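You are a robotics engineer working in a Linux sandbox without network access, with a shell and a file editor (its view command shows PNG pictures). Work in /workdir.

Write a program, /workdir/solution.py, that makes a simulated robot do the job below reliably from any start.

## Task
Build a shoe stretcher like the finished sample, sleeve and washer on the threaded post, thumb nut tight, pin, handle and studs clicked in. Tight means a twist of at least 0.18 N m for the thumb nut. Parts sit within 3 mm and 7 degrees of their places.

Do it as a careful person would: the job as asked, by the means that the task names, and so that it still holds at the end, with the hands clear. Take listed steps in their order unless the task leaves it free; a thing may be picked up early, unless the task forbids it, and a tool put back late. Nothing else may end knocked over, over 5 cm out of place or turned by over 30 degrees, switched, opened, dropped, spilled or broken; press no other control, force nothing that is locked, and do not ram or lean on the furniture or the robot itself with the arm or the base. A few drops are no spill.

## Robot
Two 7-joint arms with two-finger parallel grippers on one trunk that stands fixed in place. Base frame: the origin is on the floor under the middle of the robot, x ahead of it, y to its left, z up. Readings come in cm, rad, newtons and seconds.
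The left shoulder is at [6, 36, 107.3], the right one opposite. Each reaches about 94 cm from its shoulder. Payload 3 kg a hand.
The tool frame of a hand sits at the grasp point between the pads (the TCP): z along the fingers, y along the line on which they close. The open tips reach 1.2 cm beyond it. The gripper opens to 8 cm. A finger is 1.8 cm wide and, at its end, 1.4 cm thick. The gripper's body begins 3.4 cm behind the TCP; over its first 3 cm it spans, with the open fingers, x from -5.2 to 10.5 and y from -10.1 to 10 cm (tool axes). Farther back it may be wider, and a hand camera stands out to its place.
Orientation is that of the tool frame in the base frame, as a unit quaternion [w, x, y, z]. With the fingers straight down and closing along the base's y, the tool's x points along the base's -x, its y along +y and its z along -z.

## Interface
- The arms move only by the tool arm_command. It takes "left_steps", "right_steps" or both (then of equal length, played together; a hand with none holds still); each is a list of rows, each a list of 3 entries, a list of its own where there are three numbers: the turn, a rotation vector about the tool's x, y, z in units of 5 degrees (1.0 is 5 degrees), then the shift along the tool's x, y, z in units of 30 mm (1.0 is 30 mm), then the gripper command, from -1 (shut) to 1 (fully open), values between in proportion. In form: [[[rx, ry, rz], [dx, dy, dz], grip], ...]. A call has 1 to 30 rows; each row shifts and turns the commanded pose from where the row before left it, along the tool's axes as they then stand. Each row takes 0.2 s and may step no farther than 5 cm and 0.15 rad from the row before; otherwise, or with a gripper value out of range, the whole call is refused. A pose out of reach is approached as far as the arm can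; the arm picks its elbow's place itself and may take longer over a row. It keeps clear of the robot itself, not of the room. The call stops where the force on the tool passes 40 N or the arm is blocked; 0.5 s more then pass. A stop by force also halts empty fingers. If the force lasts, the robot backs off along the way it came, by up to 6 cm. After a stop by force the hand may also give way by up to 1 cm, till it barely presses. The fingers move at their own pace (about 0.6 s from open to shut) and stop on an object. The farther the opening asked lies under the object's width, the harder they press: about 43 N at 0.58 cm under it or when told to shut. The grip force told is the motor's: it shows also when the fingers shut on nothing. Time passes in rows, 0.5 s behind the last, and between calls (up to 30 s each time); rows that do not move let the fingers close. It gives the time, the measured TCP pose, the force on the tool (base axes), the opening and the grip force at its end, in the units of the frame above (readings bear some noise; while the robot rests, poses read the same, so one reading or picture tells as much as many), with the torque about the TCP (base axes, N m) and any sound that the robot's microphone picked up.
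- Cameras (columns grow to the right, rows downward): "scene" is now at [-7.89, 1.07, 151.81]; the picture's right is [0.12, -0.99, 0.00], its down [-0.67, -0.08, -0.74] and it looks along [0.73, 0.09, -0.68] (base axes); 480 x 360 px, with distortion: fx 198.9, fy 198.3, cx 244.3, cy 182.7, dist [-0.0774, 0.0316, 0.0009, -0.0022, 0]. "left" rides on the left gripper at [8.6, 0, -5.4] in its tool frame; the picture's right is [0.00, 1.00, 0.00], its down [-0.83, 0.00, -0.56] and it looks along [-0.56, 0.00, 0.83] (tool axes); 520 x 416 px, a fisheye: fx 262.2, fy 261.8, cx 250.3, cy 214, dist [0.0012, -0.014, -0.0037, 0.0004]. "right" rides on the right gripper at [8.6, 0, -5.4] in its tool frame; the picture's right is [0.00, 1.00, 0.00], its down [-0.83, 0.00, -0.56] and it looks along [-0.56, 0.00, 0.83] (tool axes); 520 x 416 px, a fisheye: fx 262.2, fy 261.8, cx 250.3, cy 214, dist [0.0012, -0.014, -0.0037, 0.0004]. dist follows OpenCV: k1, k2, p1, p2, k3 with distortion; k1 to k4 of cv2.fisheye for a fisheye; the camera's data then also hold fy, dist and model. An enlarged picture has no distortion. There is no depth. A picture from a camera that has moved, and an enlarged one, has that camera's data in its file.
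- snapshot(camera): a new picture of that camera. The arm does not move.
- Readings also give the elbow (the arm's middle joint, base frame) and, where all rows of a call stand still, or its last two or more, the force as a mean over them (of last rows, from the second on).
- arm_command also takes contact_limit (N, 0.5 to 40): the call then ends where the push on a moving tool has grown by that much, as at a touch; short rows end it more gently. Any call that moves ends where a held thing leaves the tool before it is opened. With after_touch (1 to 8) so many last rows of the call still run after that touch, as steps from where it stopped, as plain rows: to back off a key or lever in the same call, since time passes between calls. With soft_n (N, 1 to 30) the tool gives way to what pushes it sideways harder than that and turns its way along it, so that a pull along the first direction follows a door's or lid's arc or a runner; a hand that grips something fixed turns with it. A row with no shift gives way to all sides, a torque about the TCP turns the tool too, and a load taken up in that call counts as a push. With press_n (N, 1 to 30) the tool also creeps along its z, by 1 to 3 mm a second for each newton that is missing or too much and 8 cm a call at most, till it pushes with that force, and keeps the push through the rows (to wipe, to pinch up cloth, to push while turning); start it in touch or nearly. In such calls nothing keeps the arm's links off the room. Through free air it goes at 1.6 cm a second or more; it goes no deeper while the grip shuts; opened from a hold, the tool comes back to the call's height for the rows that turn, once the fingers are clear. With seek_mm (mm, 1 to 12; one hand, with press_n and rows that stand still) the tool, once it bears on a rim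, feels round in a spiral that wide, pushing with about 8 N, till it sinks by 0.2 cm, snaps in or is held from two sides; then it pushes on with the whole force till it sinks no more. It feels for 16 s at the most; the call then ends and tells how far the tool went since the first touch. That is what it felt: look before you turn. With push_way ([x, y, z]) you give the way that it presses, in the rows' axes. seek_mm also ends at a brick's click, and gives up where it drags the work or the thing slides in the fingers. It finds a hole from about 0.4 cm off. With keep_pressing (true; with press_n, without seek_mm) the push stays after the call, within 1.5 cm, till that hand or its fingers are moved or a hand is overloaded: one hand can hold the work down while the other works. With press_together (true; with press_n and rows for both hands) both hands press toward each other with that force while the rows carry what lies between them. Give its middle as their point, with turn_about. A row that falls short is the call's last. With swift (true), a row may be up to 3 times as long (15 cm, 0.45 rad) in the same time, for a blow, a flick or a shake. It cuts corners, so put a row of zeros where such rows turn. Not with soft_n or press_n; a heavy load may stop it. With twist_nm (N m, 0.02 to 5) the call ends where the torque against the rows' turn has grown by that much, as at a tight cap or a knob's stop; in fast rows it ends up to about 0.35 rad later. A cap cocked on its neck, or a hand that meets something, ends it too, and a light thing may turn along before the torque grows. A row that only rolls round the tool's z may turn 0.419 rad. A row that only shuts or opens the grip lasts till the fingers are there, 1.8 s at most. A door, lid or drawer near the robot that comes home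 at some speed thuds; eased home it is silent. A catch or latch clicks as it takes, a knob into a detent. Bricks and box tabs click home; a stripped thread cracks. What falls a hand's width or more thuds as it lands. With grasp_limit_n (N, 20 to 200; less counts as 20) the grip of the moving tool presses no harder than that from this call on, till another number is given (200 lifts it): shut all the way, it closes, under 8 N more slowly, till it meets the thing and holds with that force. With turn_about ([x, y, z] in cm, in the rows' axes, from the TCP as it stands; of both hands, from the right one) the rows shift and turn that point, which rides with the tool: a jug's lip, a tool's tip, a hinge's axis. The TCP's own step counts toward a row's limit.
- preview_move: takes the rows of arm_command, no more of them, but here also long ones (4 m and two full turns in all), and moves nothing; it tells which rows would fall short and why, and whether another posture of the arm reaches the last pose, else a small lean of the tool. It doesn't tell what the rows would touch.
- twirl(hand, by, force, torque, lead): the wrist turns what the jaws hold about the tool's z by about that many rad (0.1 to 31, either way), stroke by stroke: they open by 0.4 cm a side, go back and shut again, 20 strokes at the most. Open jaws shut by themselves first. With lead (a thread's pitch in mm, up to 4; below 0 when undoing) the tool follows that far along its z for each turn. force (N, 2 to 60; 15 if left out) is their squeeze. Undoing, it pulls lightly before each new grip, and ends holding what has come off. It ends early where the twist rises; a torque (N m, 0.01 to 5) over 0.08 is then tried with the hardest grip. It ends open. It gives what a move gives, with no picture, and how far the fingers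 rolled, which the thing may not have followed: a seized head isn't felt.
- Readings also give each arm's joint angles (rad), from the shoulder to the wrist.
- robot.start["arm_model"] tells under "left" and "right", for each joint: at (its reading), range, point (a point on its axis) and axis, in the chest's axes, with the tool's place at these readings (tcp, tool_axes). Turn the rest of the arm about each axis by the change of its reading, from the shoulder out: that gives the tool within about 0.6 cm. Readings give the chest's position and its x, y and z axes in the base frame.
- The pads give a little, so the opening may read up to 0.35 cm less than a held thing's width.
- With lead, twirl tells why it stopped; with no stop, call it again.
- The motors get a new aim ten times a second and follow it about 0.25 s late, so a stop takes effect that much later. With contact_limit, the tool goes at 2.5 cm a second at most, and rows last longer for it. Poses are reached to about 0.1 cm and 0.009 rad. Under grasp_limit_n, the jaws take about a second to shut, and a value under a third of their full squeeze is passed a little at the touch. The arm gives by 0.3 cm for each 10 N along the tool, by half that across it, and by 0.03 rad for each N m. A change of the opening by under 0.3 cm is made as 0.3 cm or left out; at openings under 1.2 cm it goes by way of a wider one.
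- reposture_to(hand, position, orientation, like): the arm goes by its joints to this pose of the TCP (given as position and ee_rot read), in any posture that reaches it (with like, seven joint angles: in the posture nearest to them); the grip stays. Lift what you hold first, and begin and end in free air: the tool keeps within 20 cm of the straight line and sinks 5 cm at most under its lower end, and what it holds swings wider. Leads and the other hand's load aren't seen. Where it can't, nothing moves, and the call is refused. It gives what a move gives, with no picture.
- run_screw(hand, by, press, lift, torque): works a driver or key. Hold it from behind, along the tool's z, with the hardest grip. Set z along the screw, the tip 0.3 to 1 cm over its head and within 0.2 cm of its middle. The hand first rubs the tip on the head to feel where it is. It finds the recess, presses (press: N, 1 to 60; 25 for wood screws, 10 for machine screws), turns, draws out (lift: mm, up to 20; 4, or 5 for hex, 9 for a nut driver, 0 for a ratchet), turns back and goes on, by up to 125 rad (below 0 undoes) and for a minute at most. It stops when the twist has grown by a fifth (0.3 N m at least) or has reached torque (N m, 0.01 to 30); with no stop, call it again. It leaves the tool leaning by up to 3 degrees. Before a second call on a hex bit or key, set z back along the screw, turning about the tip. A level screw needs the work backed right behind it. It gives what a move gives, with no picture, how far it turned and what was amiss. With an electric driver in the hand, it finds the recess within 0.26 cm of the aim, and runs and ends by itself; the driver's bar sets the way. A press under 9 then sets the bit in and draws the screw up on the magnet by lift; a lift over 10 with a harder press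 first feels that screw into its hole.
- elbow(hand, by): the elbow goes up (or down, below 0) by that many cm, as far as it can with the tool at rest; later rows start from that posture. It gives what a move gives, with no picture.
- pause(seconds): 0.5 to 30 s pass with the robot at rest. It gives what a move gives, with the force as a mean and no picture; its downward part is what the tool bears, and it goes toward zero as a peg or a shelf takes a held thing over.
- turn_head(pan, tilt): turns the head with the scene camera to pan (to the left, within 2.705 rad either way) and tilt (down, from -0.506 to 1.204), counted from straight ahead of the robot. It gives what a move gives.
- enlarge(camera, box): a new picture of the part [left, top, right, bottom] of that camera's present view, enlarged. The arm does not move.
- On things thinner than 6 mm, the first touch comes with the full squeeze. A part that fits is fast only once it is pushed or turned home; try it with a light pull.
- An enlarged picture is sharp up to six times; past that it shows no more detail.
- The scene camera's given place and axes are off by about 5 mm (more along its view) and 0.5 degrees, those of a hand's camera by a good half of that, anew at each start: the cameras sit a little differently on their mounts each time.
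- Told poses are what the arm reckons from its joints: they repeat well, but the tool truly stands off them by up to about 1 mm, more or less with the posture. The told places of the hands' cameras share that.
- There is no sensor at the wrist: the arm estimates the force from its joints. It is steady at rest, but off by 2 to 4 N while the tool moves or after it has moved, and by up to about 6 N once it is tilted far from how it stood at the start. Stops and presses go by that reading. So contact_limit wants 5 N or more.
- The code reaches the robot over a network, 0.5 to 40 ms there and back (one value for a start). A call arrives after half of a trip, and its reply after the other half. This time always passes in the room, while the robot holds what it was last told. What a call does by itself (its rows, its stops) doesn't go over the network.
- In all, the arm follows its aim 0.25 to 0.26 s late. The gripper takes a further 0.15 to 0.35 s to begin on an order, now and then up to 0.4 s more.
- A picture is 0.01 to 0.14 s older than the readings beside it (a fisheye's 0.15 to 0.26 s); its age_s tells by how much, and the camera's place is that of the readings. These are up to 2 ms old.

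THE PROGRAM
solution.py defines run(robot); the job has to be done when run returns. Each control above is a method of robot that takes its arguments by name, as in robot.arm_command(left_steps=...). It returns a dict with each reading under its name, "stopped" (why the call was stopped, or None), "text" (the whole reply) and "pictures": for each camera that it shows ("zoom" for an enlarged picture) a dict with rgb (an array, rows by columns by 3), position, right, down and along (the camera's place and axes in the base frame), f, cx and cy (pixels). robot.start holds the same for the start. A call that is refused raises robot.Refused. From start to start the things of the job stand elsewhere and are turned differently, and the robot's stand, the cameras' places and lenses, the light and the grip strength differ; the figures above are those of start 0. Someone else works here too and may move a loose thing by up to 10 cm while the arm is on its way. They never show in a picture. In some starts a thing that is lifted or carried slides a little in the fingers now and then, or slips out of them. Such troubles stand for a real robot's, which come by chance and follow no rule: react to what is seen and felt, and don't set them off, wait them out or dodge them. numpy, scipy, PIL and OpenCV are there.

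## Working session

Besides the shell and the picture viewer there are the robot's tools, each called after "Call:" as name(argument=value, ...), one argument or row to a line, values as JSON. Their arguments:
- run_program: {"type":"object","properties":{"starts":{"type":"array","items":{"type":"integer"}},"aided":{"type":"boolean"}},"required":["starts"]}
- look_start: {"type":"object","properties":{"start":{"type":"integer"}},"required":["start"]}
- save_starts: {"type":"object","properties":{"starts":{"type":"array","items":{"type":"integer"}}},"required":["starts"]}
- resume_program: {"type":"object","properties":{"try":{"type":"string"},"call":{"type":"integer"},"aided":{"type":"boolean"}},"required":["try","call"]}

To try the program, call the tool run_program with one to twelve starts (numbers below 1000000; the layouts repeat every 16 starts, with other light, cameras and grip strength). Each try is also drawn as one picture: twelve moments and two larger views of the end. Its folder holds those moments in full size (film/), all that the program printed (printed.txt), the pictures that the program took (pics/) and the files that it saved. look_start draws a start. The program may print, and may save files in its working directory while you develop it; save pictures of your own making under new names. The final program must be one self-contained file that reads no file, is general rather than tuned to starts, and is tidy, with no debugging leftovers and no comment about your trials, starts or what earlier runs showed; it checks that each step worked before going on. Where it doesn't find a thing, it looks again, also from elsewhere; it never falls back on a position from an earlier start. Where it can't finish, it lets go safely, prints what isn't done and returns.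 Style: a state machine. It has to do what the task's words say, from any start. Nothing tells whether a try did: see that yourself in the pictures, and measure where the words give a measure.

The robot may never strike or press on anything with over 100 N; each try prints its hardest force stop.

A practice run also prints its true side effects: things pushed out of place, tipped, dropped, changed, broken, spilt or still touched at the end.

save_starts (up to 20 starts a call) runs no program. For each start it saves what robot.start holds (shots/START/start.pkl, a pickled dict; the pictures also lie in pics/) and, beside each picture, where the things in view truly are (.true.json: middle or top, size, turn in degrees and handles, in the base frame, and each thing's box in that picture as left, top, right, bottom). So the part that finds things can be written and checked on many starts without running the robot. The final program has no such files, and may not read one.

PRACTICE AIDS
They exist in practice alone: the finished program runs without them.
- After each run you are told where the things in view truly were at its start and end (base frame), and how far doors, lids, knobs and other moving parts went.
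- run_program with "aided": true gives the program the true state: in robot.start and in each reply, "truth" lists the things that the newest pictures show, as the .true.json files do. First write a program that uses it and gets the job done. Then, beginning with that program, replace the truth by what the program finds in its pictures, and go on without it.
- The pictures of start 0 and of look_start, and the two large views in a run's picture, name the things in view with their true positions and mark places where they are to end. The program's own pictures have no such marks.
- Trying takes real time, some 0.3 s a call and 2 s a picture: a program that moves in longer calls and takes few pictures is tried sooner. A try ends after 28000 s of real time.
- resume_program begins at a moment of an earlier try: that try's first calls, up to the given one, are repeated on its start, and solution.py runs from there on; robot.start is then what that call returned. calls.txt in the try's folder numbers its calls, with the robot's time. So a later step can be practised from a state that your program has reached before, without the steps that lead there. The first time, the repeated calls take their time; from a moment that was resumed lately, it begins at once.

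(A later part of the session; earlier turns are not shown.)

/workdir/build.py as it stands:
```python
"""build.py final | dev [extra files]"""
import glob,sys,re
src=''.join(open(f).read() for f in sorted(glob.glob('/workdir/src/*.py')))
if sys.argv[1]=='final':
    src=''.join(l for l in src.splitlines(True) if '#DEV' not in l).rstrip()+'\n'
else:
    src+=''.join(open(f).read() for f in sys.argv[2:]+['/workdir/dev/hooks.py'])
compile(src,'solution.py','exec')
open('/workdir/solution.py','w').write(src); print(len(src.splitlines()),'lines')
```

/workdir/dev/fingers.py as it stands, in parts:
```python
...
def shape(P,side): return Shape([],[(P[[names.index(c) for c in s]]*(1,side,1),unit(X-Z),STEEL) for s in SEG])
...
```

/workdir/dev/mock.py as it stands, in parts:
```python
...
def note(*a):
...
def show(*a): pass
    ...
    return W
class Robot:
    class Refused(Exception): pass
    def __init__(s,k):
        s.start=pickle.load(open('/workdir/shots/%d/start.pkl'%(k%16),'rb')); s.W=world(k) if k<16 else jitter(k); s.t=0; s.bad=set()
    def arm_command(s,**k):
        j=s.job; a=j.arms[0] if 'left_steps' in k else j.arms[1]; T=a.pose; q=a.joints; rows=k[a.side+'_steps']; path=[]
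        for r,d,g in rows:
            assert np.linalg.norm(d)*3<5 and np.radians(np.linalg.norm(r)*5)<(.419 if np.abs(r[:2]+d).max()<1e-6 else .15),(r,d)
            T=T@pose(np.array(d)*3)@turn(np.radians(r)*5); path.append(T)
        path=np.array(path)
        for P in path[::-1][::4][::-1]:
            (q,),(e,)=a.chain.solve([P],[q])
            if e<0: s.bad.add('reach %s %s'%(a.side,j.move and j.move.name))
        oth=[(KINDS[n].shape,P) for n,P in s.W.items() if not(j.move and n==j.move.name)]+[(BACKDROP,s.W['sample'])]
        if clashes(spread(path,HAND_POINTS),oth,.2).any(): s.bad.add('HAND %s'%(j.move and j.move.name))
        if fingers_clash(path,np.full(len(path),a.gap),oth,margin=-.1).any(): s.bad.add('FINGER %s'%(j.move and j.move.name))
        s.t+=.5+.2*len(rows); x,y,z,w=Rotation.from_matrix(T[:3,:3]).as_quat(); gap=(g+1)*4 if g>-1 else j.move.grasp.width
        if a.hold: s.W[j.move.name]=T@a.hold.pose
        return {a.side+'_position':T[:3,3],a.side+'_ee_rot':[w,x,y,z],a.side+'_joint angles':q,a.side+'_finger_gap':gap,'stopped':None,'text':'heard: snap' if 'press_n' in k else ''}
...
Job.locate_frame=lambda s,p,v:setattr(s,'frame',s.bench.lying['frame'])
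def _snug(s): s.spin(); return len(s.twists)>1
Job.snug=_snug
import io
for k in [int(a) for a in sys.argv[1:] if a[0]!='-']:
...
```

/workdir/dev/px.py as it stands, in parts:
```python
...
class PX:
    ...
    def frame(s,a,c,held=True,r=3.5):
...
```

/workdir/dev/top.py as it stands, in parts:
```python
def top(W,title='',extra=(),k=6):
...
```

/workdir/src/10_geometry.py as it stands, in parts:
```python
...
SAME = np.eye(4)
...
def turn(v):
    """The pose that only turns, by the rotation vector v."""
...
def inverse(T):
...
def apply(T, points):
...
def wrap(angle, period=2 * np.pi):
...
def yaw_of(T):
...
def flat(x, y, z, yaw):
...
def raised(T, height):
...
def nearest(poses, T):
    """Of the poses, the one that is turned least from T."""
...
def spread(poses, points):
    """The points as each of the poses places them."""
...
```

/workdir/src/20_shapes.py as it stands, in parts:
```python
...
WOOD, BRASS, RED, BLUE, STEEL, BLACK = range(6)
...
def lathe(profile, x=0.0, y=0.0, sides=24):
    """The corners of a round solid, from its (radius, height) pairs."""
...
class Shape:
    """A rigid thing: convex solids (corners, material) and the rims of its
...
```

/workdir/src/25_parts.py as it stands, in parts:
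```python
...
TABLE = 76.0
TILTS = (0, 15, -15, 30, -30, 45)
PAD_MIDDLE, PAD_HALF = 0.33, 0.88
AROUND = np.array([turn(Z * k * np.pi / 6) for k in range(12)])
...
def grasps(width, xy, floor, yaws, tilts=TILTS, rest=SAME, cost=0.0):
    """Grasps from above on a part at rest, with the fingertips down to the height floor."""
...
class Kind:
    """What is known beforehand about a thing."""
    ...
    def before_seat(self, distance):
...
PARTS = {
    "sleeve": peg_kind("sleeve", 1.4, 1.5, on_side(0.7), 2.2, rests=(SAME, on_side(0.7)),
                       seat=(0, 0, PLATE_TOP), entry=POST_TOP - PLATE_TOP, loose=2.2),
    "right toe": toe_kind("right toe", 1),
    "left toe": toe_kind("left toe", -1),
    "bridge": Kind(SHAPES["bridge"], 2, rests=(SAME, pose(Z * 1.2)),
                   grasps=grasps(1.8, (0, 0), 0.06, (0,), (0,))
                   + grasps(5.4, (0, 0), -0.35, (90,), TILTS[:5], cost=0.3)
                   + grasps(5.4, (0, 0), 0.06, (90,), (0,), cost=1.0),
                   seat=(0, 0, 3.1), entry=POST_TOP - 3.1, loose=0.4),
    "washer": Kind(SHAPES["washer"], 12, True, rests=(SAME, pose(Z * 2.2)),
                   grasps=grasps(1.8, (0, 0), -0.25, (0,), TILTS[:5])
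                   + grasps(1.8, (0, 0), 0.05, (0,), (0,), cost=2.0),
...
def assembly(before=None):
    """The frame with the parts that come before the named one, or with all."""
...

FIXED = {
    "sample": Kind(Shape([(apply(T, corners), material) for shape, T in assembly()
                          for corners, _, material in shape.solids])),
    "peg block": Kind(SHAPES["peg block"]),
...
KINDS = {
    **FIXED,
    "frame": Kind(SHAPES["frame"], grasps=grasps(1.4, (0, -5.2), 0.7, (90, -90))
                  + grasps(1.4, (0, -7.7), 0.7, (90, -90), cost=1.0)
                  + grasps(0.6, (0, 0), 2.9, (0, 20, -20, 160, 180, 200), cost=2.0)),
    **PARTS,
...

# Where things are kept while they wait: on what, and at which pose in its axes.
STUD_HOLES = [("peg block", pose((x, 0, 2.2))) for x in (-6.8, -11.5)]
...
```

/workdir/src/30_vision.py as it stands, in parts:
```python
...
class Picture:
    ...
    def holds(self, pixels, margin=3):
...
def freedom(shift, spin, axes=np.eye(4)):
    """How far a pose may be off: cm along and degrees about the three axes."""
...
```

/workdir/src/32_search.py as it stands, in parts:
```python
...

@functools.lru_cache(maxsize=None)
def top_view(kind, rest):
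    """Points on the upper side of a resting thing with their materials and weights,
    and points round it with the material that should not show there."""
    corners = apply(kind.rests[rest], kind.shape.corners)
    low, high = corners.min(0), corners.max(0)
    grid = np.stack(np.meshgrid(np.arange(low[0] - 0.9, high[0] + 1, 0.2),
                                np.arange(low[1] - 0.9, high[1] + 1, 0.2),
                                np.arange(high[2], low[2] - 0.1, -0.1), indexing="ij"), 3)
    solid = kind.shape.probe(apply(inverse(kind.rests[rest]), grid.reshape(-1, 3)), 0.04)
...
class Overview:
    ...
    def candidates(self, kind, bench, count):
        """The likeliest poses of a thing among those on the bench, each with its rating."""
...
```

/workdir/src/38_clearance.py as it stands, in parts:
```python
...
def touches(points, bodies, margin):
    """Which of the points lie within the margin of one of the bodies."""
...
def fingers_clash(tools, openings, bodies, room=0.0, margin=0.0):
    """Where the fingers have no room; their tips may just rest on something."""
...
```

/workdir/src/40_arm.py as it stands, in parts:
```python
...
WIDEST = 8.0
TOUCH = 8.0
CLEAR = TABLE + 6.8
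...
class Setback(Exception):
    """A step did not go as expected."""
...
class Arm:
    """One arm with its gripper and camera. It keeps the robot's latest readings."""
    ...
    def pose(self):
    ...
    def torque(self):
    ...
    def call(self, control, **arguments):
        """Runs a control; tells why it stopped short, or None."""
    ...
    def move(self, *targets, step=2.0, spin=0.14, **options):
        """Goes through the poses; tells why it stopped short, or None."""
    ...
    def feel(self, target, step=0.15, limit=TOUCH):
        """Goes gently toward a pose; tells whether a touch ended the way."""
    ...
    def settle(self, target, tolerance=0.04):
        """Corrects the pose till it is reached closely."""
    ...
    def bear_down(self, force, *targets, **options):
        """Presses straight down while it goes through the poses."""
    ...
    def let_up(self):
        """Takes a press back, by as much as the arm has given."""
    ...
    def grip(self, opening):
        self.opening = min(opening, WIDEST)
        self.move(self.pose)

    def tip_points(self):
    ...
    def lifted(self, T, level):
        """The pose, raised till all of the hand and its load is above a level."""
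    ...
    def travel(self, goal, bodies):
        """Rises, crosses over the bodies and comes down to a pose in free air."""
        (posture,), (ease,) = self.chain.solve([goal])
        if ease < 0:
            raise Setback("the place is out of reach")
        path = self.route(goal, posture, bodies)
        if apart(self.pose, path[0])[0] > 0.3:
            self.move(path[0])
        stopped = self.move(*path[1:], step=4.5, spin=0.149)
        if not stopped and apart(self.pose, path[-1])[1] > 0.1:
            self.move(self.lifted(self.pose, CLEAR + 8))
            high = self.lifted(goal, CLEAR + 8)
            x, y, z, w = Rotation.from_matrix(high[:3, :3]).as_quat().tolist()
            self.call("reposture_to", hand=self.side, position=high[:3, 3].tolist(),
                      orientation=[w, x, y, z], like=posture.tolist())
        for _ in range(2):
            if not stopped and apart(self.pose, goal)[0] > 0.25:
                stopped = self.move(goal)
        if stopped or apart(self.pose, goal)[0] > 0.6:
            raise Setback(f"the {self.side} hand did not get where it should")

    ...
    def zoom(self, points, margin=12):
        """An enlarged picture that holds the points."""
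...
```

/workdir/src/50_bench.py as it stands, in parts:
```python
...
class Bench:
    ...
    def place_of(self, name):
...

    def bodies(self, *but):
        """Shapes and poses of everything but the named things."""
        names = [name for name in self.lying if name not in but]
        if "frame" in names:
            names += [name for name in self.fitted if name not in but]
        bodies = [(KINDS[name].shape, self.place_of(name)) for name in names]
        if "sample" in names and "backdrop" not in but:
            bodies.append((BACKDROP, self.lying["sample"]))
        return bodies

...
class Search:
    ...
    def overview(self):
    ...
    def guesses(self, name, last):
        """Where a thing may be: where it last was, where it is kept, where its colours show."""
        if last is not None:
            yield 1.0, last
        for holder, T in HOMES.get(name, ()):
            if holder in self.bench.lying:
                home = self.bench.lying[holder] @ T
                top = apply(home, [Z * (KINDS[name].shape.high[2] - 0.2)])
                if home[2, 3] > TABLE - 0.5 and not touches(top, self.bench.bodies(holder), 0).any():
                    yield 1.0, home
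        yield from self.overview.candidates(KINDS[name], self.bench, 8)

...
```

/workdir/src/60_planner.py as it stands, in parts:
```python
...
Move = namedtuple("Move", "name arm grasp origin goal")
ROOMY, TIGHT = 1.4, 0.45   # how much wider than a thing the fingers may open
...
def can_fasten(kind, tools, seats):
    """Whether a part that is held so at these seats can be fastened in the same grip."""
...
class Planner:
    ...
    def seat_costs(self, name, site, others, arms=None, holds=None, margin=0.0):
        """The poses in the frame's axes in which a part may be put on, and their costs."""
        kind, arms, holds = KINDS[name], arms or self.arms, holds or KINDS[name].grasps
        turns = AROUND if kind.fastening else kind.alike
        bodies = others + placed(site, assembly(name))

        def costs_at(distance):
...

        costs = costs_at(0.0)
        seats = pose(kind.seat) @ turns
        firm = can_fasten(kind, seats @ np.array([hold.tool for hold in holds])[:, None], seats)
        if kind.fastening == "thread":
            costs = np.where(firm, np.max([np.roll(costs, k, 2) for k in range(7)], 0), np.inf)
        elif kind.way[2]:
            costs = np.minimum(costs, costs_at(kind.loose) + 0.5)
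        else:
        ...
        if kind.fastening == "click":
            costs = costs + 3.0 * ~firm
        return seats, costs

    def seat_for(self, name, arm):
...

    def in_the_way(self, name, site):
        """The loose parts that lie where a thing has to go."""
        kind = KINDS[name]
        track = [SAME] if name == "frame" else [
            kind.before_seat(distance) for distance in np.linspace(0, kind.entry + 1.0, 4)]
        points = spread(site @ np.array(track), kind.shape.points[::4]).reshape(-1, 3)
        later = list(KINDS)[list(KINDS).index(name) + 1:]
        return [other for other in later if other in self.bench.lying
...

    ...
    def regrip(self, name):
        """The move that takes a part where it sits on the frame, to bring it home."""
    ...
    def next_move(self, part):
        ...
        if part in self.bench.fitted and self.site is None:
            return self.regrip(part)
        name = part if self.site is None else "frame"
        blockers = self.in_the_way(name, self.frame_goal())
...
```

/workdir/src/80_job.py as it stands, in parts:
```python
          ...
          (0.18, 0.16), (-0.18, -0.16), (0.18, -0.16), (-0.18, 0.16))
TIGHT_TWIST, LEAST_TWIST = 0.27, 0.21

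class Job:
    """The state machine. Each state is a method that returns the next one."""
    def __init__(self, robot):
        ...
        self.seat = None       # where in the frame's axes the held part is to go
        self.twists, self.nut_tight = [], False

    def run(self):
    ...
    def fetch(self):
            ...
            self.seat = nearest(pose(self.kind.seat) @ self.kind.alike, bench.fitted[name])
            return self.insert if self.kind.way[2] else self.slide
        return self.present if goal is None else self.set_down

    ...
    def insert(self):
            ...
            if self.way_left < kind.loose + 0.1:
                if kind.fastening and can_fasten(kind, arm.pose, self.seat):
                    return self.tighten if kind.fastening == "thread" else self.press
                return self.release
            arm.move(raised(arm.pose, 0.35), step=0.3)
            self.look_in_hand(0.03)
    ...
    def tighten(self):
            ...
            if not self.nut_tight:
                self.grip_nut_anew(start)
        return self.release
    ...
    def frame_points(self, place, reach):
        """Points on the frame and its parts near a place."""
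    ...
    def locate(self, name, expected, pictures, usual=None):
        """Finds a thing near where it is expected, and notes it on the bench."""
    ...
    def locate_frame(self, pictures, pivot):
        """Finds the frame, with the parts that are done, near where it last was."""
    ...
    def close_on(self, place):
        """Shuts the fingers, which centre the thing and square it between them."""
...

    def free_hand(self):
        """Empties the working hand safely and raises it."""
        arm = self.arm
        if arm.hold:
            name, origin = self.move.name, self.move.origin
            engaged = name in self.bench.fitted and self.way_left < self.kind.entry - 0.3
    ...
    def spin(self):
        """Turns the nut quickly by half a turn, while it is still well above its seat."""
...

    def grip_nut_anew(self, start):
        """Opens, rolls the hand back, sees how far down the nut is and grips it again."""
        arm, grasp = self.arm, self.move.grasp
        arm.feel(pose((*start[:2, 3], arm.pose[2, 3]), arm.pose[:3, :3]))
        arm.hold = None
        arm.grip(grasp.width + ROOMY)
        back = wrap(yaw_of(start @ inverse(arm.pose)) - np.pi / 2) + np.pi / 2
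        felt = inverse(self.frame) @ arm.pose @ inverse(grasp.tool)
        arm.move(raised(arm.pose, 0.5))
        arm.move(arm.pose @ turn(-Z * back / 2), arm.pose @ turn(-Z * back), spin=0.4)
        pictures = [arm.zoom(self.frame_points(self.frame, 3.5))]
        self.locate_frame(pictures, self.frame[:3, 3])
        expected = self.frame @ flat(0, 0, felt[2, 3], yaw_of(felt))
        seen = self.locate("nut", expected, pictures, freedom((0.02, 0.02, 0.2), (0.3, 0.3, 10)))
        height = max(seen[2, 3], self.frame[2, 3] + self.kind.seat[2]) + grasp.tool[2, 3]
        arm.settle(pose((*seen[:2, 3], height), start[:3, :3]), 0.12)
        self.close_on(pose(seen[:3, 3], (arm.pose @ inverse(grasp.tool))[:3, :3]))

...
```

```bash
cd /workdir && cat > dev/ed.py <<'E'
import re
P={k:'/workdir/src/'+v for k,v in dict(G='10_geometry.py',SH='20_shapes.py',PT='25_parts.py',V='30_vision.py',S='32_search.py',CH='35_chain.py',C='38_clearance.py',A='40_arm.py',B='50_bench.py',PL='60_planner.py',J='80_job.py').items()}
globals().update(P)
def sub(f,a,b):
    s=open(f).read(); assert s.count(a)==1,(f,s.count(a),a); open(f,'w').write(s.replace(a,b))
def fn(f,name,new):
    """replace a whole def (method or function); new='' deletes"""
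    s=open(f).read(); ms=list(re.finditer(r'^( *)def %s\('%name,s,re.M)); assert len(ms)==1,(name,len(ms)); m=ms[0]
    e=re.compile(r'\n\n+(?= {0,%d}\S)|\n*\Z'%len(m[1])).search(s,m.end())
    open(f,'w').write(s[:m.start()]+new.strip('\n')+s[e.start():] if new else s[:m.start()]+s[e.end():])
E
python3 - <<'E'
exec(open('/workdir/dev/ed.py').read())
sub(PT,'TILTS = (0, 15, -15, 30, -30, 45)','TILTS = (0, 15, -15, -23, 30, -30, 45)')
sub(PT,'''                   grasps=grasps(1.8, (0, 0), 0.06, (0,), (0,))
                   + grasps(5.4, (0, 0), -0.35, (90,), TILTS[:5], cost=0.3)
                   + grasps(5.4, (0, 0), 0.06, (90,), (0,), cost=1.0),''','''                   grasps=grasps(5.4, (0, 0), -0.35, (90,), TILTS[:-1])
                   + grasps(1.8, (0, 0), 0.06, (0,), (0,), cost=1.5)
                   + grasps(5.4, (0, 0), 0.06, (90,), (0,), cost=2.0),''')
sub(PT,'(0,), TILTS[:5])','(0,), TILTS[:-1])')
sub(PT,'''FIXED = {
    "sample": Kind(Shape([(apply(T, corners), material) for shape, T in assembly()
                          for corners, _, material in shape.solids])),''','''@functools.lru_cache(maxsize=None)
def stage(before=None):
    """Such an assembly as one thing."""
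    return Kind(Shape([(apply(T, corners), material) for shape, T in assembly(before)
                       for corners, _, material in shape.solids]))


FIXED = {
    "sample": stage(),''')
sub(PT,'''# Where things are kept''','''# How one hand may hold the rail while the other turns the nut, and the room that that one sweeps.
RAIL_HOLDS = grasps(1.4, (0, -17.0), 0.7, (90,), (-10, -20, -30)) + grasps(1.4, (0, -17.0), 0.7, (-90,), (45,))
TURNING_ROOM = Shape([(lathe([(4.8, 4.0), (10.5, 8.8), (10.5, 35)]), BLACK)])

# Where things are kept''')

sub(A,'''        self.opening = min(opening, WIDEST)
        self.move(self.pose)
''','''        """Sets the fingers; a stop by force halts them, so they are then told again."""
        self.opening = min(opening, WIDEST)
        if self.move(self.pose):
            self.move(self.pose)
''')
sub(A,'''                stopped = self.move(goal)
''','''                low = self.lifted(goal, CLEAR - 0.5)[2, 3] > goal[2, 3]
                stopped = self.feel(goal, 0.5, 2 * TOUCH) if low else self.move(goal)
''')

sub(B,'''    def bodies(self, *but):''','''    def look_of(self, name):
        """The kind that a thing now looks like."""
        if name == "frame":
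            return stage(next((part for part in PARTS if part not in self.fitted), None))
        return KINDS[name]

    def bodies(self, *but):''')
sub(B,'self.overview.candidates(KINDS[name], self.bench, 8)','self.overview.candidates(self.bench.look_of(name), self.bench, 8)')

fn(PL,'can_fasten','''
def can_press(kind, tools, seats):
    """Whether a part that is held so at these seats can be clicked in with the same grip."""
    true = np.abs(wrap(np.arctan2(seats[..., 1, 0], seats[..., 0, 0]), 2 * np.pi / kind.turns)) < 0.01
    return true & (tools[..., 2, 2] < -0.68) & (kind.fastening == "click")


def track(name, site):
    """Points on a thing all along the last of its way to its place."""
    kind = KINDS[name]
    poses = [SAME] if name == "frame" else [
        kind.before_seat(distance) for distance in np.linspace(0, kind.entry + 1.0, 4)]
    return spread(site @ np.array(poses), kind.shape.points[::4]).reshape(-1, 3)
''')
sub(PL,'''        firm = can_fasten(kind, seats @ np.array([hold.tool for hold in holds])[:, None], seats)
        if kind.fastening == "thread":
            costs = np.where(firm, np.max([np.roll(costs, k, 2) for k in range(7)], 0), np.inf)
        elif kind.way[2]:
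''','''        if touches(track(name, site), others, 0.4 + 3 * margin).any():
            costs += np.inf
        elif kind.way[2]:
''')
sub(PL,'''            costs = costs + 3.0 * ~firm
        return seats, costs
''','''            costs += 3.0 * ~can_press(kind, seats @ np.array([hold.tool for hold in holds])[:, None], seats)
        return seats, costs

    def nut_arms(self, site):
        """The arm on the toe's side, which turns the nut, and the one that holds the rail."""
        return self.arms if site[1, 1] > 0 else self.arms[::-1]

    def rail_costs(self, site, others):
        return self.costs(self.nut_arms(site)[1:], KINDS["frame"], RAIL_HOLDS, site[None],
                          others + [(TURNING_ROOM, site)]).ravel()

    def tightening_cost(self, site, others):
        nut = PARTS["nut"]
        turning = self.costs(self.nut_arms(site)[:1], nut, nut.grasps[:1],
                             site @ pose(nut.seat) @ AROUND[6:], others)
        return turning.max() + self.rail_costs(site, others).min()

    def tightening(self):
        """The move that takes the nut on its post, with the hand's camera over the toe."""
        nut, site = PARTS["nut"], self.bench.lying["frame"]
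        if not np.isfinite(self.tightening_cost(site, self.bench.bodies("frame"))):
            return None
        origin = nearest(self.bench.place_of("nut") @ nut.alike, site @ AROUND[8])
        note("plan", "nut", self.nut_arms(site)[0].side, "grasp", 0, "cost 0.0", "to", None)  #DEV
        return Move("nut", self.nut_arms(site)[0], nut.grasps[0], origin, None)
''')
fn(PL,'in_the_way','''
    def in_the_way(self, name, site):
        """The loose parts that lie where a thing has to go."""
        points, later = track(name, site), list(KINDS)[list(KINDS).index(name) + 1:]
        return [other for other in later if other in self.bench.lying
                and touches(points, [(KINDS[other].shape, self.bench.lying[other])], 0.8).any()]
''')
sub(PL,'''            return self.regrip(part)
''','''            return self.tightening() if part == "nut" else self.regrip(part)
''')

sub(J,'TIGHT_TWIST, LEAST_TWIST = 0.27, 0.21','TIGHT_TWIST, LEAST_TWIST = 0.35, 0.24')
sub(J,'''        self.twists, self.nut_tight = [], False
''','''        self.helper = None     # the arm that holds the rail
        self.nut_tight = False
''')
sub(J,'''            return self.insert if self.kind.way[2] else self.slide
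''','''            return self.steady if name == "nut" else self.insert if self.kind.way[2] else self.slide
''')
sub(J,'''                if kind.fastening and can_fasten(kind, arm.pose, self.seat):
                    return self.tighten if kind.fastening == "thread" else self.press
                return self.release
''','''                return self.press if can_press(kind, arm.pose, self.seat) else self.release
            arm.let_up()
''')
fn(J,'tighten','''
    def steady(self):
        """The other hand takes hold of the rail's end, so that the frame cannot turn."""
        bench, site = self.bench, self.bench.lying["frame"]
        helper = self.helper = self.planner.nut_arms(site)[1]
        grasp = RAIL_HOLDS[self.planner.rail_costs(site, bench.bodies("frame")).argmin()]
        helper.opening = grasp.width + ROOMY
        helper.travel(raised(site @ grasp.tool, 2.2), bench.bodies() + [(TURNING_ROOM, site)])
        picture = helper.zoom(self.frame_points(helper.pose, 8.0))
        fit = Fit([(picture, assembly("nut"), picture.hand + bench.bodies("frame"))], site,
                  helper.pose[:3, 3], freedom((0.3, 0.3, 0.03), (0.1, 0.1, 1.5)))
        note("  rail sup %.2f seen %.2f" % (fit.support, fit.seen), (fit.pose @ grasp.tool - site @ grasp.tool)[:3, 3])  #DEV
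        show("rail", fit.sights, fit.pose)  #DEV
        tool = (fit.pose if fit.support > 0.5 else site) @ grasp.tool
        helper.settle(raised(tool, 1.4), 0.08)
        helper.settle(tool, 0.08)
        helper.grip(0)
        if abs(helper.gap - grasp.width) > 0.4:
            raise Setback("the fingers did not close on the rail")
        return self.tighten

    def tighten(self):
        """Starts the nut on its thread, runs it down and measures how tight it is."""
        arm, start = self.arm, self.arm.pose
        arm.bear_down(8, *[arm.pose] * 3)
        arm.bear_down(8, arm.pose @ turn(Z * np.pi / 2), twist_nm=TIGHT_TWIST)
        arm.let_up()
        self.grip_nut_anew(start)
        heights = []
        while not self.nut_tight:
            heights.append(self.way_left)
            note("  nut left %.2f" % self.way_left, "frame", self.frame[:3, 3], "%.1f" % np.degrees(yaw_of(self.frame)), "tcp", arm.pose[:3, 3])  #DEV
            if len(heights) > 12 or (len(heights) > 3 and heights[-1] > max(heights[-3] - 0.1, 0.2)):
                raise Setback("the nut does not go down")
            arm.hold = None
            arm.call("twirl", hand=arm.side, by=4 * np.pi, lead=1.0, force=20, torque=TIGHT_TWIST)
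            note("  twirled", arm.pose[:3, 3], "%.0f" % np.degrees(yaw_of(arm.pose @ inverse(start))), arm.gap)  #DEV
            self.grip_nut_anew(start)
            if self.way_left < 0.2:
                self.nut_tight = self.nut_twist() > LEAST_TWIST
        self.free_helper()
        return self.release
''')
fn(J,'spin','')
fn(J,'snug','''
    def nut_twist(self):
        """Turns the nut on a little and gives the twist that it holds. The torque reading
        shifts with every move of the arm, so it is set against that with the fingers opened."""
        arm = self.arm
        arm.move(arm.pose @ turn(Z * np.pi / 6), spin=0.05, twist_nm=TIGHT_TWIST + 0.1)
        loaded, gap = arm.torque[2], arm.gap
        arm.hold = None
        arm.grip(self.move.grasp.width + ROOMY)
        note("  twist %.2f" % (loaded - arm.torque[2]), "gap", gap)  #DEV
        return loaded - arm.torque[2]
''')
fn(J,'grip_nut_anew','''
    def grip_nut_anew(self, start):
        """Opens, rolls the hand back, sees how far down the nut is and grips it by two flats."""
        arm, grasp = self.arm, self.move.grasp
        arm.hold = None
        arm.grip(grasp.width + ROOMY)
        felt = inverse(self.frame) @ arm.pose @ inverse(grasp.tool)
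        arm.move(pose((*start[:2, 3], arm.pose[2, 3] + 0.3), start[:3, :3]))
        pictures = [arm.zoom(self.frame_points(self.frame, 3.5))]
        self.locate_frame(pictures, self.frame[:3, 3])
        expected = self.frame @ flat(0, 0, felt[2, 3], yaw_of(felt))
        seen = self.locate("nut", expected, pictures, freedom((0.02, 0.02, 0.2), (0.3, 0.3, 10)))
        level = flat(*seen[:2, 3], max(seen[2, 3], self.frame[2, 3] + self.kind.seat[2]), yaw_of(seen))
        place = nearest(level @ self.kind.alike, start @ inverse(grasp.tool))
        arm.settle(place @ grasp.tool, 0.06)
        self.close_on(place)
''')
sub(J,'''        """Empties the working hand safely and raises it."""
        arm = self.arm
''','''        """Empties the working hand safely and raises it."""
        arm = self.arm
        self.free_helper()
''')
sub(J,'''    def free_hand(self):''','''    def free_helper(self):
        helper, self.helper = self.helper, None
        if helper:
            helper.grip(RAIL_HOLDS[0].width + ROOMY)
            helper.travel(helper.parking, self.bench.bodies())

    def free_hand(self):''')
# twirl leaves a grip limit behind
sub(A,'''        if self.move(self.pose):
            self.move(self.pose)
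''','''        if self.move(self.pose):
            self.move(self.pose)
''')
M='/workdir/dev/mock.py'
s=open(M).read(); a=s.index('NAMES='); b=s.index('class Robot')
s=s[:a]+"exec(open('/workdir/dev/worlds.py').read()); exec(open('/workdir/dev/top.py').read())\n"+s[b:]
s=s.replace('''def _snug(s): s.spin(); return len(s.twists)>1
Job.snug=_snug
''','''def tighten(s): s.nut_tight=True; s.free_helper(); return s.release
Job.tighten=tighten
class Fit:
    def __init__(s,*a): s.support=s.seen=0; s.pose=SAME; s.sights=[]
class _P: hand=[]
Arm.zoom=lambda s,*a,**k:_P
ATTEMPTS=7
def recover(s):
    pickle.dump((s.bench.lying,s.bench.fitted,s.bench.extent,s.planner.site,s.todo),open('/tmp/stuck%d.pkl'%k,'wb')); return None
Job.recover=recover
''').replace("else j.move.grasp.width","else 1.4 if a is j.helper else j.move.grasp.width").replace("if fingers_clash(path","if a.gap!=1.4 and fingers_clash(path")
open(M,'w').write(s)
E
(python3 dev/mock.py -q 0 1 2 3 4 5 6 7 > /tmp/m1.txt 2>&1 &) ; python3 dev/mock.py -q 8 9 10 11 12 13 14 15 > /tmp/m2.txt 2>&1; sleep 20; cat /tmp/m1.txt /tmp/m2.txt | cut -c1-250
```

```text
0 ok 353s cpu 21 {'FINGER bridge'} site here 20.6 heel:R10>66,-12(5.2) handl:R28>71,-18(6.8)
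1 ok 320s cpu 18 {'FINGER bridge', 'reach right right stud', 'reach right handle'} site here 13.3 handl:R13>75,-40(6.5)
2 TODO ['nut'] 118s cpu 19 {'FINGER bridge'} site here 55.9 site here 51.7 !!there is no way to put the nut on
3 TODO ['nut'] 152s cpu 13 {'FINGER bridge'} site here 23.0 Rtoe:L0>68,13(2.5) site here 13.9 !!there is no way to put the nut on
4 TODO ['nut'] 130s cpu 8 {'FINGER bridge'} site here 19.8 site here 17.2 !!there is no way to put the nut on
5 ok 331s cpu 19 {'FINGER bridge', 'reach right right stud', 'reach right handle'} site here 19.7 handl:L13>45,-13(7.8)
6 TODO ['sleeve'] 10s cpu 35  site here 920.1 !!there is no way to put the sleeve on
7 ok 334s cpu 23 {'reach right right stud', 'reach right handle'} site here 14.0 handl:L16>67,23(7.7)
8 ok 337s cpu 17 {'reach right right stud', 'HAND handle', 'reach right handle'} site here 14.3 handl:R16>78,-28(6.2)
9 ok 366s cpu 22 {'HAND right stud', 'FINGER bridge', 'reach right right stud', 'HAND handle', 'reach right handle'} site here 27.1 handl:L20>68,23(10.5)
10 TODO ['heel'] 299s cpu 37 {'FINGER bridge'} site here 8.4 heel:R0>61,-39(1.0) heel:R0>61,-39(0.2)
11 TODO ['nut'] 123s cpu 10 {'FINGER bridge'} site here 17.2 site here 12.1 !!there is no way to put the nut on
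12 TODO ['handle'] 207s cpu 15 {'FINGER bridge'} site here 15.3 site here 51.4 !!there is no way to put the handle on
13 TODO ['heel'] 171s cpu 32  site here 64.4 site here 57.2 !!there is no way to put the heel on
14 ok 316s cpu 17 {'FINGER bridge'} site here 20.4 handl:L16>62,32(8.2)
15 TODO ['nut'] 136s cpu 10 {'FINGER bridge'} site here 15.1 site here 9.7 !!there is no way to put the nut on
```

```bash
cd /workdir && cat > dev/x_nut.py <<'E'
_fh=Job.free_helper
def _free(self):
    arm=self.arm
    if self.nut_tight and self.helper:
        start=arm.pose@turn(-Z*np.pi/6)
        for i in range(6):
            self.grip_nut_anew(start)
            tr=[(t['centre'][2],t['yaw']) for t in (arm.robot.truth['thumb nut'],arm.robot.truth['stretcher frame'])]
            arm.move(arm.pose @ turn(Z * np.pi / 6), spin=0.05)
            a,g=arm.torque[2],arm.gap; arm.call('pause',seconds=1.0); b=arm.torque[2]; arm.hold=None; arm.grip(4.1)
            note('OVER %.2f later %.2f gap %.2f'%(a-arm.torque[2],b-arm.torque[2],g),tr)
    _fh(self)
Job.free_helper=_free
_g=Job.grip_nut_anew
def _gn(self,start):
    _g(self,start); t=self.arm.robot.truth; note('TRUE',[(x['centre'],x['yaw'],x['tilt']) for x in (t['thumb nut'],t['stretcher frame'])])
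Job.grip_nut_anew=_gn
E
python3 build.py dev dev/x_nut.py
```

```text
2164 lines
```

Call:
run_program(
  starts=[0,7,8,14],
  aided=true,
)

```text
start 0: the program ran to its end; ended at 436 s after 283 calls; force stops 0; side effects: ss frame is still touched; picture: runs/022_start0/film.png
truly, at the start (base frame, cm): stretcher frame middle [75.4, 11.8, 78.4], turned 177.0 degrees; spreader sleeve middle [69.8, 10.5, 77.3], turned -7.0 degrees; left toe half middle [62.3, 35.5, 77.4], turned -12.0 degrees; right toe half middle [78.9, 31.3, 77.4], turned -1.0 degrees; bridge plate middle [68.9, -4.1, 77.4], turned -106.0 degrees; washer middle [62.3, -3.1, 79.0], turned -88.0 degrees; stretcher heel middle [79.5, -8.3, 78.0], turned 117.0 degrees; thumb nut middle [71.4, -30.2, 76.7], turned -109.0 degrees; lock pin middle [61.7, 10.1, 78.0], turned -88.0 degrees; stretcher handle middle [74.0, -21.3, 76.7], turned -170.0 degrees; pressure stud middle [61.4, 19.5, 78.4], turned -88.0 degrees; pressure stud middle [61.6, 14.9, 78.4], turned -88.0 degrees; peg block middle [61.8, 8.1, 77.4], turned -88.0 degrees; rest block middle [68.9, -4.1, 76.6], turned -106.0 degrees; finished sample stretcher middle [86.0, 25.0, 78.8], turned 0.0 degrees
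truly, at the end (base frame, cm): stretcher frame middle [75.3, 11.8, 78.4], turned 176.0 degrees; spreader sleeve middle [74.8, 4.9, 77.6], turned 19.0 degrees; left toe half middle [76.4, 0.7, 77.7], turned 176.0 degrees; right toe half middle [72.7, 0.9, 77.7], turned 177.0 degrees; bridge plate middle [74.8, 4.9, 79.3], turned 176.0 degrees; washer middle [74.8, 4.9, 79.6], turned -94.0 degrees; stretcher heel middle [79.5, -8.3, 78.0], turned 117.0 degrees; thumb nut middle [74.8, 4.9, 80.6], turned -104.0 degrees; lock pin middle [61.7, 10.1, 78.0], turned -88.0 degrees; stretcher handle middle [74.0, -21.3, 76.7], turned -170.0 degrees; pressure stud middle [61.4, 19.5, 78.4], turned -88.0 degrees; pressure stud middle [61.6, 14.9, 78.4], turned -88.0 degrees; finished sample stretcher middle [86.0, 25.0, 78.8], turned 0.0 degrees; rest block middle [68.9, -4.0, 76.6], turned -106.0 degrees; sample sign middle [87.0, 2.5, 77.7], turned -90.0 degrees; peg block middle [61.8, 8.1, 77.4], turned -88.0 degrees
truly, parts that move: stapler arm turns from 0 (shut) to 9 (open) degrees: -0 at the start, -0 to -0 on the way, -0 at the end
ine 2161, in run
    try: _run(Spy(robot))
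         ~~~~^^^^^^^^^^^^
  File "solution.py", line 2111, in run
    Job(robot).run()
    ~~~~~~~~~~~~~~^^
  File "solution.py", line 1660, in run
    state = state()
  File "solution.py", line 1840, in tighten
    heights.append(self.way_left)
                   ^^^^^^^^^^^^^
  File "solution.py", line 1897, in way_left
    return self.kind.way_left(inverse(self.frame) @ self.arm.pose @ self.arm.hold.pose)
                                                                    ^^^^^^^^^^^^^^^^^^
AttributeError: 'NoneType' object has no attribute 'pose'

[283 436s] real 690 s, cpu 37 s

start 7: the program ran to its end; ended at 480 s after 354 calls; force stops 0; side effects: ss frame is still touched; picture: runs/022_start7/film.png
truly, at the start (base frame, cm): stretcher frame middle [76.9, 3.0, 78.4], turned -4.0 degrees; spreader sleeve middle [70.4, 0.8, 77.3], turned -152.0 degrees; left toe half middle [62.9, 22.4, 77.4], turned -12.0 degrees; right toe half middle [75.9, 24.7, 77.4], turned -4.0 degrees; bridge plate middle [69.7, -15.0, 77.4], turned -72.0 degrees; washer middle [63.2, -13.2, 79.0], turned -90.0 degrees; stretcher heel middle [72.2, -25.8, 78.0], turned -42.0 degrees; thumb nut middle [71.3, -34.7, 76.7], turned -31.0 degrees; lock pin middle [63.2, 0.0, 78.0], turned -90.0 degrees; stretcher handle middle [68.7, -8.0, 76.7], turned 92.0 degrees; pressure stud middle [63.2, 9.5, 78.4], turned -90.0 degrees; pressure stud middle [63.2, 4.8, 78.4], turned -90.0 degrees; rest block middle [69.7, -15.0, 76.6], turned -72.0 degrees; peg block middle [63.2, -2.0, 77.4], turned -90.0 degrees; finished sample stretcher middle [86.0, 15.0, 78.8], turned 0.0 degrees; shoe box lid middle [100.1, -24.9, 99.8], turned -90.0 degrees
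truly, at the end (base frame, cm): stretcher frame middle [76.8, 2.9, 78.4], turned -4.0 degrees; spreader sleeve middle [77.4, 9.9, 77.7], turned -126.0 degrees; left toe half middle [75.9, 14.1, 77.7], turned -4.0 degrees; right toe half middle [79.5, 13.8, 77.7], turned -4.0 degrees; bridge plate middle [77.4, 9.8, 79.3], turned -5.0 degrees; washer middle [77.3, 9.8, 79.6], turned -94.0 degrees; stretcher heel middle [72.2, -25.8, 78.0], turned -42.0 degrees; thumb nut middle [77.4, 9.8, 80.5], turned 3.0 degrees; lock pin middle [63.2, 0.0, 78.0], turned -90.0 degrees; stretcher handle middle [68.5, -8.0, 76.7], turned 90.0 degrees; pressure stud middle [63.2, 9.5, 78.4], turned -90.0 degrees; pressure stud middle [63.2, 4.8, 78.4], turned -90.0 degrees; rest block middle [69.6, -15.0, 76.6], turned -72.0 degrees; sample sign middle [87.0, -7.5, 77.7], turned -90.0 degrees; finished sample stretcher middle [86.0, 15.0, 78.8], turned 0.0 degrees; peg block middle [63.2, -2.0, 77.4], turned -90.0 degrees
truly, parts that move: stapler arm turns from 0 (shut) to 9 (open) degrees: -0 at the start, -0 to -0 on the way, -0 at the end
survey: not found: left stud, pin, washer
present: the part left the fingers
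ine 2161, in run
    try: _run(Spy(robot))
         ~~~~^^^^^^^^^^^^
  File "solution.py", line 2111, in run
    Job(robot).run()
    ~~~~~~~~~~~~~~^^
  File "solution.py", line 1660, in run
    state = state()
  File "solution.py", line 1840, in tighten
    heights.append(self.way_left)
                   ^^^^^^^^^^^^^
  File "solution.py", line 1897, in way_left
    return self.kind.way_left(inverse(self.frame) @ self.arm.pose @ self.arm.hold.pose)
                                                                    ^^^^^^^^^^^^^^^^^^
AttributeError: 'NoneType' object has no attribute 'pose'

[354 480s] real 853 s, cpu 74 s

start 8: the program ran to its end; ended at 445 s after 591 calls; force stops 0; side effects: none; picture: runs/022_start8/film.png
truly, at the start (base frame, cm): stretcher frame middle [79.0, -4.4, 78.4], turned 10.0 degrees; spreader sleeve middle [80.0, -22.4, 77.3], turned 38.0 degrees; left toe half middle [70.4, 20.0, 77.4], turned -28.0 degrees; right toe half middle [81.2, 20.7, 77.4], turned 16.0 degrees; bridge plate middle [68.8, -31.4, 77.4], turned -68.0 degrees; washer middle [69.3, -15.0, 79.0], turned -94.0 degrees; stretcher heel middle [79.0, -41.4, 78.0], turned -56.0 degrees; thumb nut middle [72.2, -44.0, 76.7], turned -111.0 degrees; lock pin middle [70.2, -1.9, 78.0], turned -94.0 degrees; stretcher handle middle [79.2, -29.2, 76.7], turned 178.0 degrees; pressure stud middle [70.9, 7.6, 78.4], turned -94.0 degrees; pressure stud middle [70.6, 2.9, 78.4], turned -94.0 degrees; rest block middle [68.8, -31.4, 76.6], turned -68.0 degrees; peg block middle [70.1, -3.9, 77.4], turned -94.0 degrees
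truly, at the end (base frame, cm): stretcher frame middle [79.1, -4.4, 78.4], turned 8.0 degrees; left toe half middle [75.7, 6.3, 77.7], turned 9.0 degrees; right toe half middle [79.3, 6.8, 77.7], turned 7.0 degrees; bridge plate middle [78.1, 2.5, 79.3], turned -171.0 degrees; washer middle [69.3, -15.0, 79.0], turned -94.0 degrees; stretcher heel middle [79.0, -41.4, 78.0], turned -56.0 degrees; thumb nut middle [72.2, -44.0, 76.7], turned -111.0 degrees; lock pin middle [70.2, -1.9, 78.0], turned -94.0 degrees; stretcher handle middle [79.2, -29.2, 76.7], turned 178.0 degrees; pressure stud middle [70.9, 7.6, 78.4], turned -94.0 degrees; pressure stud middle [70.6, 2.9, 78.4], turned -94.0 degrees
truly, parts that move: stapler arm turns from 0 (shut) to 9 (open) degrees: -0 at the start, -0 to -0 on the way, -0 at the end
survey: not found: left stud, pin, washer
survey: not found: right stud, left stud, pin, washer
survey: not found: washer
survey: not found: washer
survey: not found: washer
survey: not found: washer
survey: not found: washer
survey: not found: washer
survey: not found: washer
survey: not found: washer
survey: not found: washer
survey: not found: washer
survey: not found: washer
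Not done: washer, nut, heel, pin, handle, right stud, left stud
[591 445s] real 882 s, cpu 173 s

start 14: the program ran to its end; ended at 407 s after 367 calls; force stops 0; side effects: none; picture: runs/022_start14/film.png
truly, at the start (base frame, cm): stretcher frame middle [60.4, 5.5, 78.4], turned 4.0 degrees; spreader sleeve middle [68.7, -5.5, 77.3], turned -52.0 degrees; left toe half middle [59.3, 30.3, 77.4], turned -6.0 degrees; right toe half middle [66.9, 28.1, 77.4], turned -11.0 degrees; bridge plate middle [52.5, -13.4, 77.4], turned -125.0 degrees; washer middle [53.0, 6.6, 79.0], turned -86.0 degrees; stretcher heel middle [61.2, -24.4, 78.0], turned -144.0 degrees; thumb nut middle [50.4, -22.9, 76.7], turned -176.0 degrees; lock pin middle [51.9, 19.8, 78.0], turned -86.0 degrees; stretcher handle middle [59.8, -13.3, 76.7], turned -10.0 degrees; pressure stud middle [51.2, 29.3, 78.4], turned -86.0 degrees; pressure stud middle [51.6, 24.6, 78.4], turned -86.0 degrees; peg block middle [52.1, 17.8, 77.4], turned -86.0 degrees; rest block middle [52.5, -13.4, 76.6], turned -125.0 degrees; shoe box lid middle [90.1, -14.9, 99.8], turned -90.0 degrees; finished sample stretcher middle [76.0, 25.1, 78.8], turned 0.0 degrees
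truly, at the end (base frame, cm): stretcher frame middle [60.4, 5.5, 78.4], turned 4.0 degrees; spreader sleeve middle [60.0, 12.4, 77.6], turned -135.0 degrees; left toe half middle [57.8, 16.4, 77.7], turned 4.0 degrees; right toe half middle [61.5, 16.6, 77.7], turned 4.0 degrees; bridge plate middle [59.9, 12.4, 79.3], turned -175.0 degrees; washer middle [59.9, 12.4, 79.6], turned -87.0 degrees; stretcher heel middle [61.2, -24.4, 78.0], turned -144.0 degrees; thumb nut middle [59.9, 12.4, 81.0], turned -155.0 degrees; lock pin middle [51.9, 19.8, 78.0], turned -86.0 degrees; stretcher handle middle [59.8, -13.3, 76.7], turned -10.0 degrees; pressure stud middle [51.2, 29.3, 78.4], turned -86.0 degrees; pressure stud middle [51.6, 24.6, 78.4], turned -86.0 degrees
truly, parts that move: stapler arm turns from 0 (shut) to 9 (open) degrees: -0 at the start, -0 to -0 on the way, -0 at the end
present: the part left the fingers
fetch: the frame is not where it was
fetch: the frame is not where it was
fetch: the frame is not where it was
fetch: the frame is not where it was
fetch: the frame is not where it was
fetch: the frame is not where it was
Not done: nut, heel, pin, handle, right stud, left stud
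[367 407s] real 529 s, cpu 53 s
```

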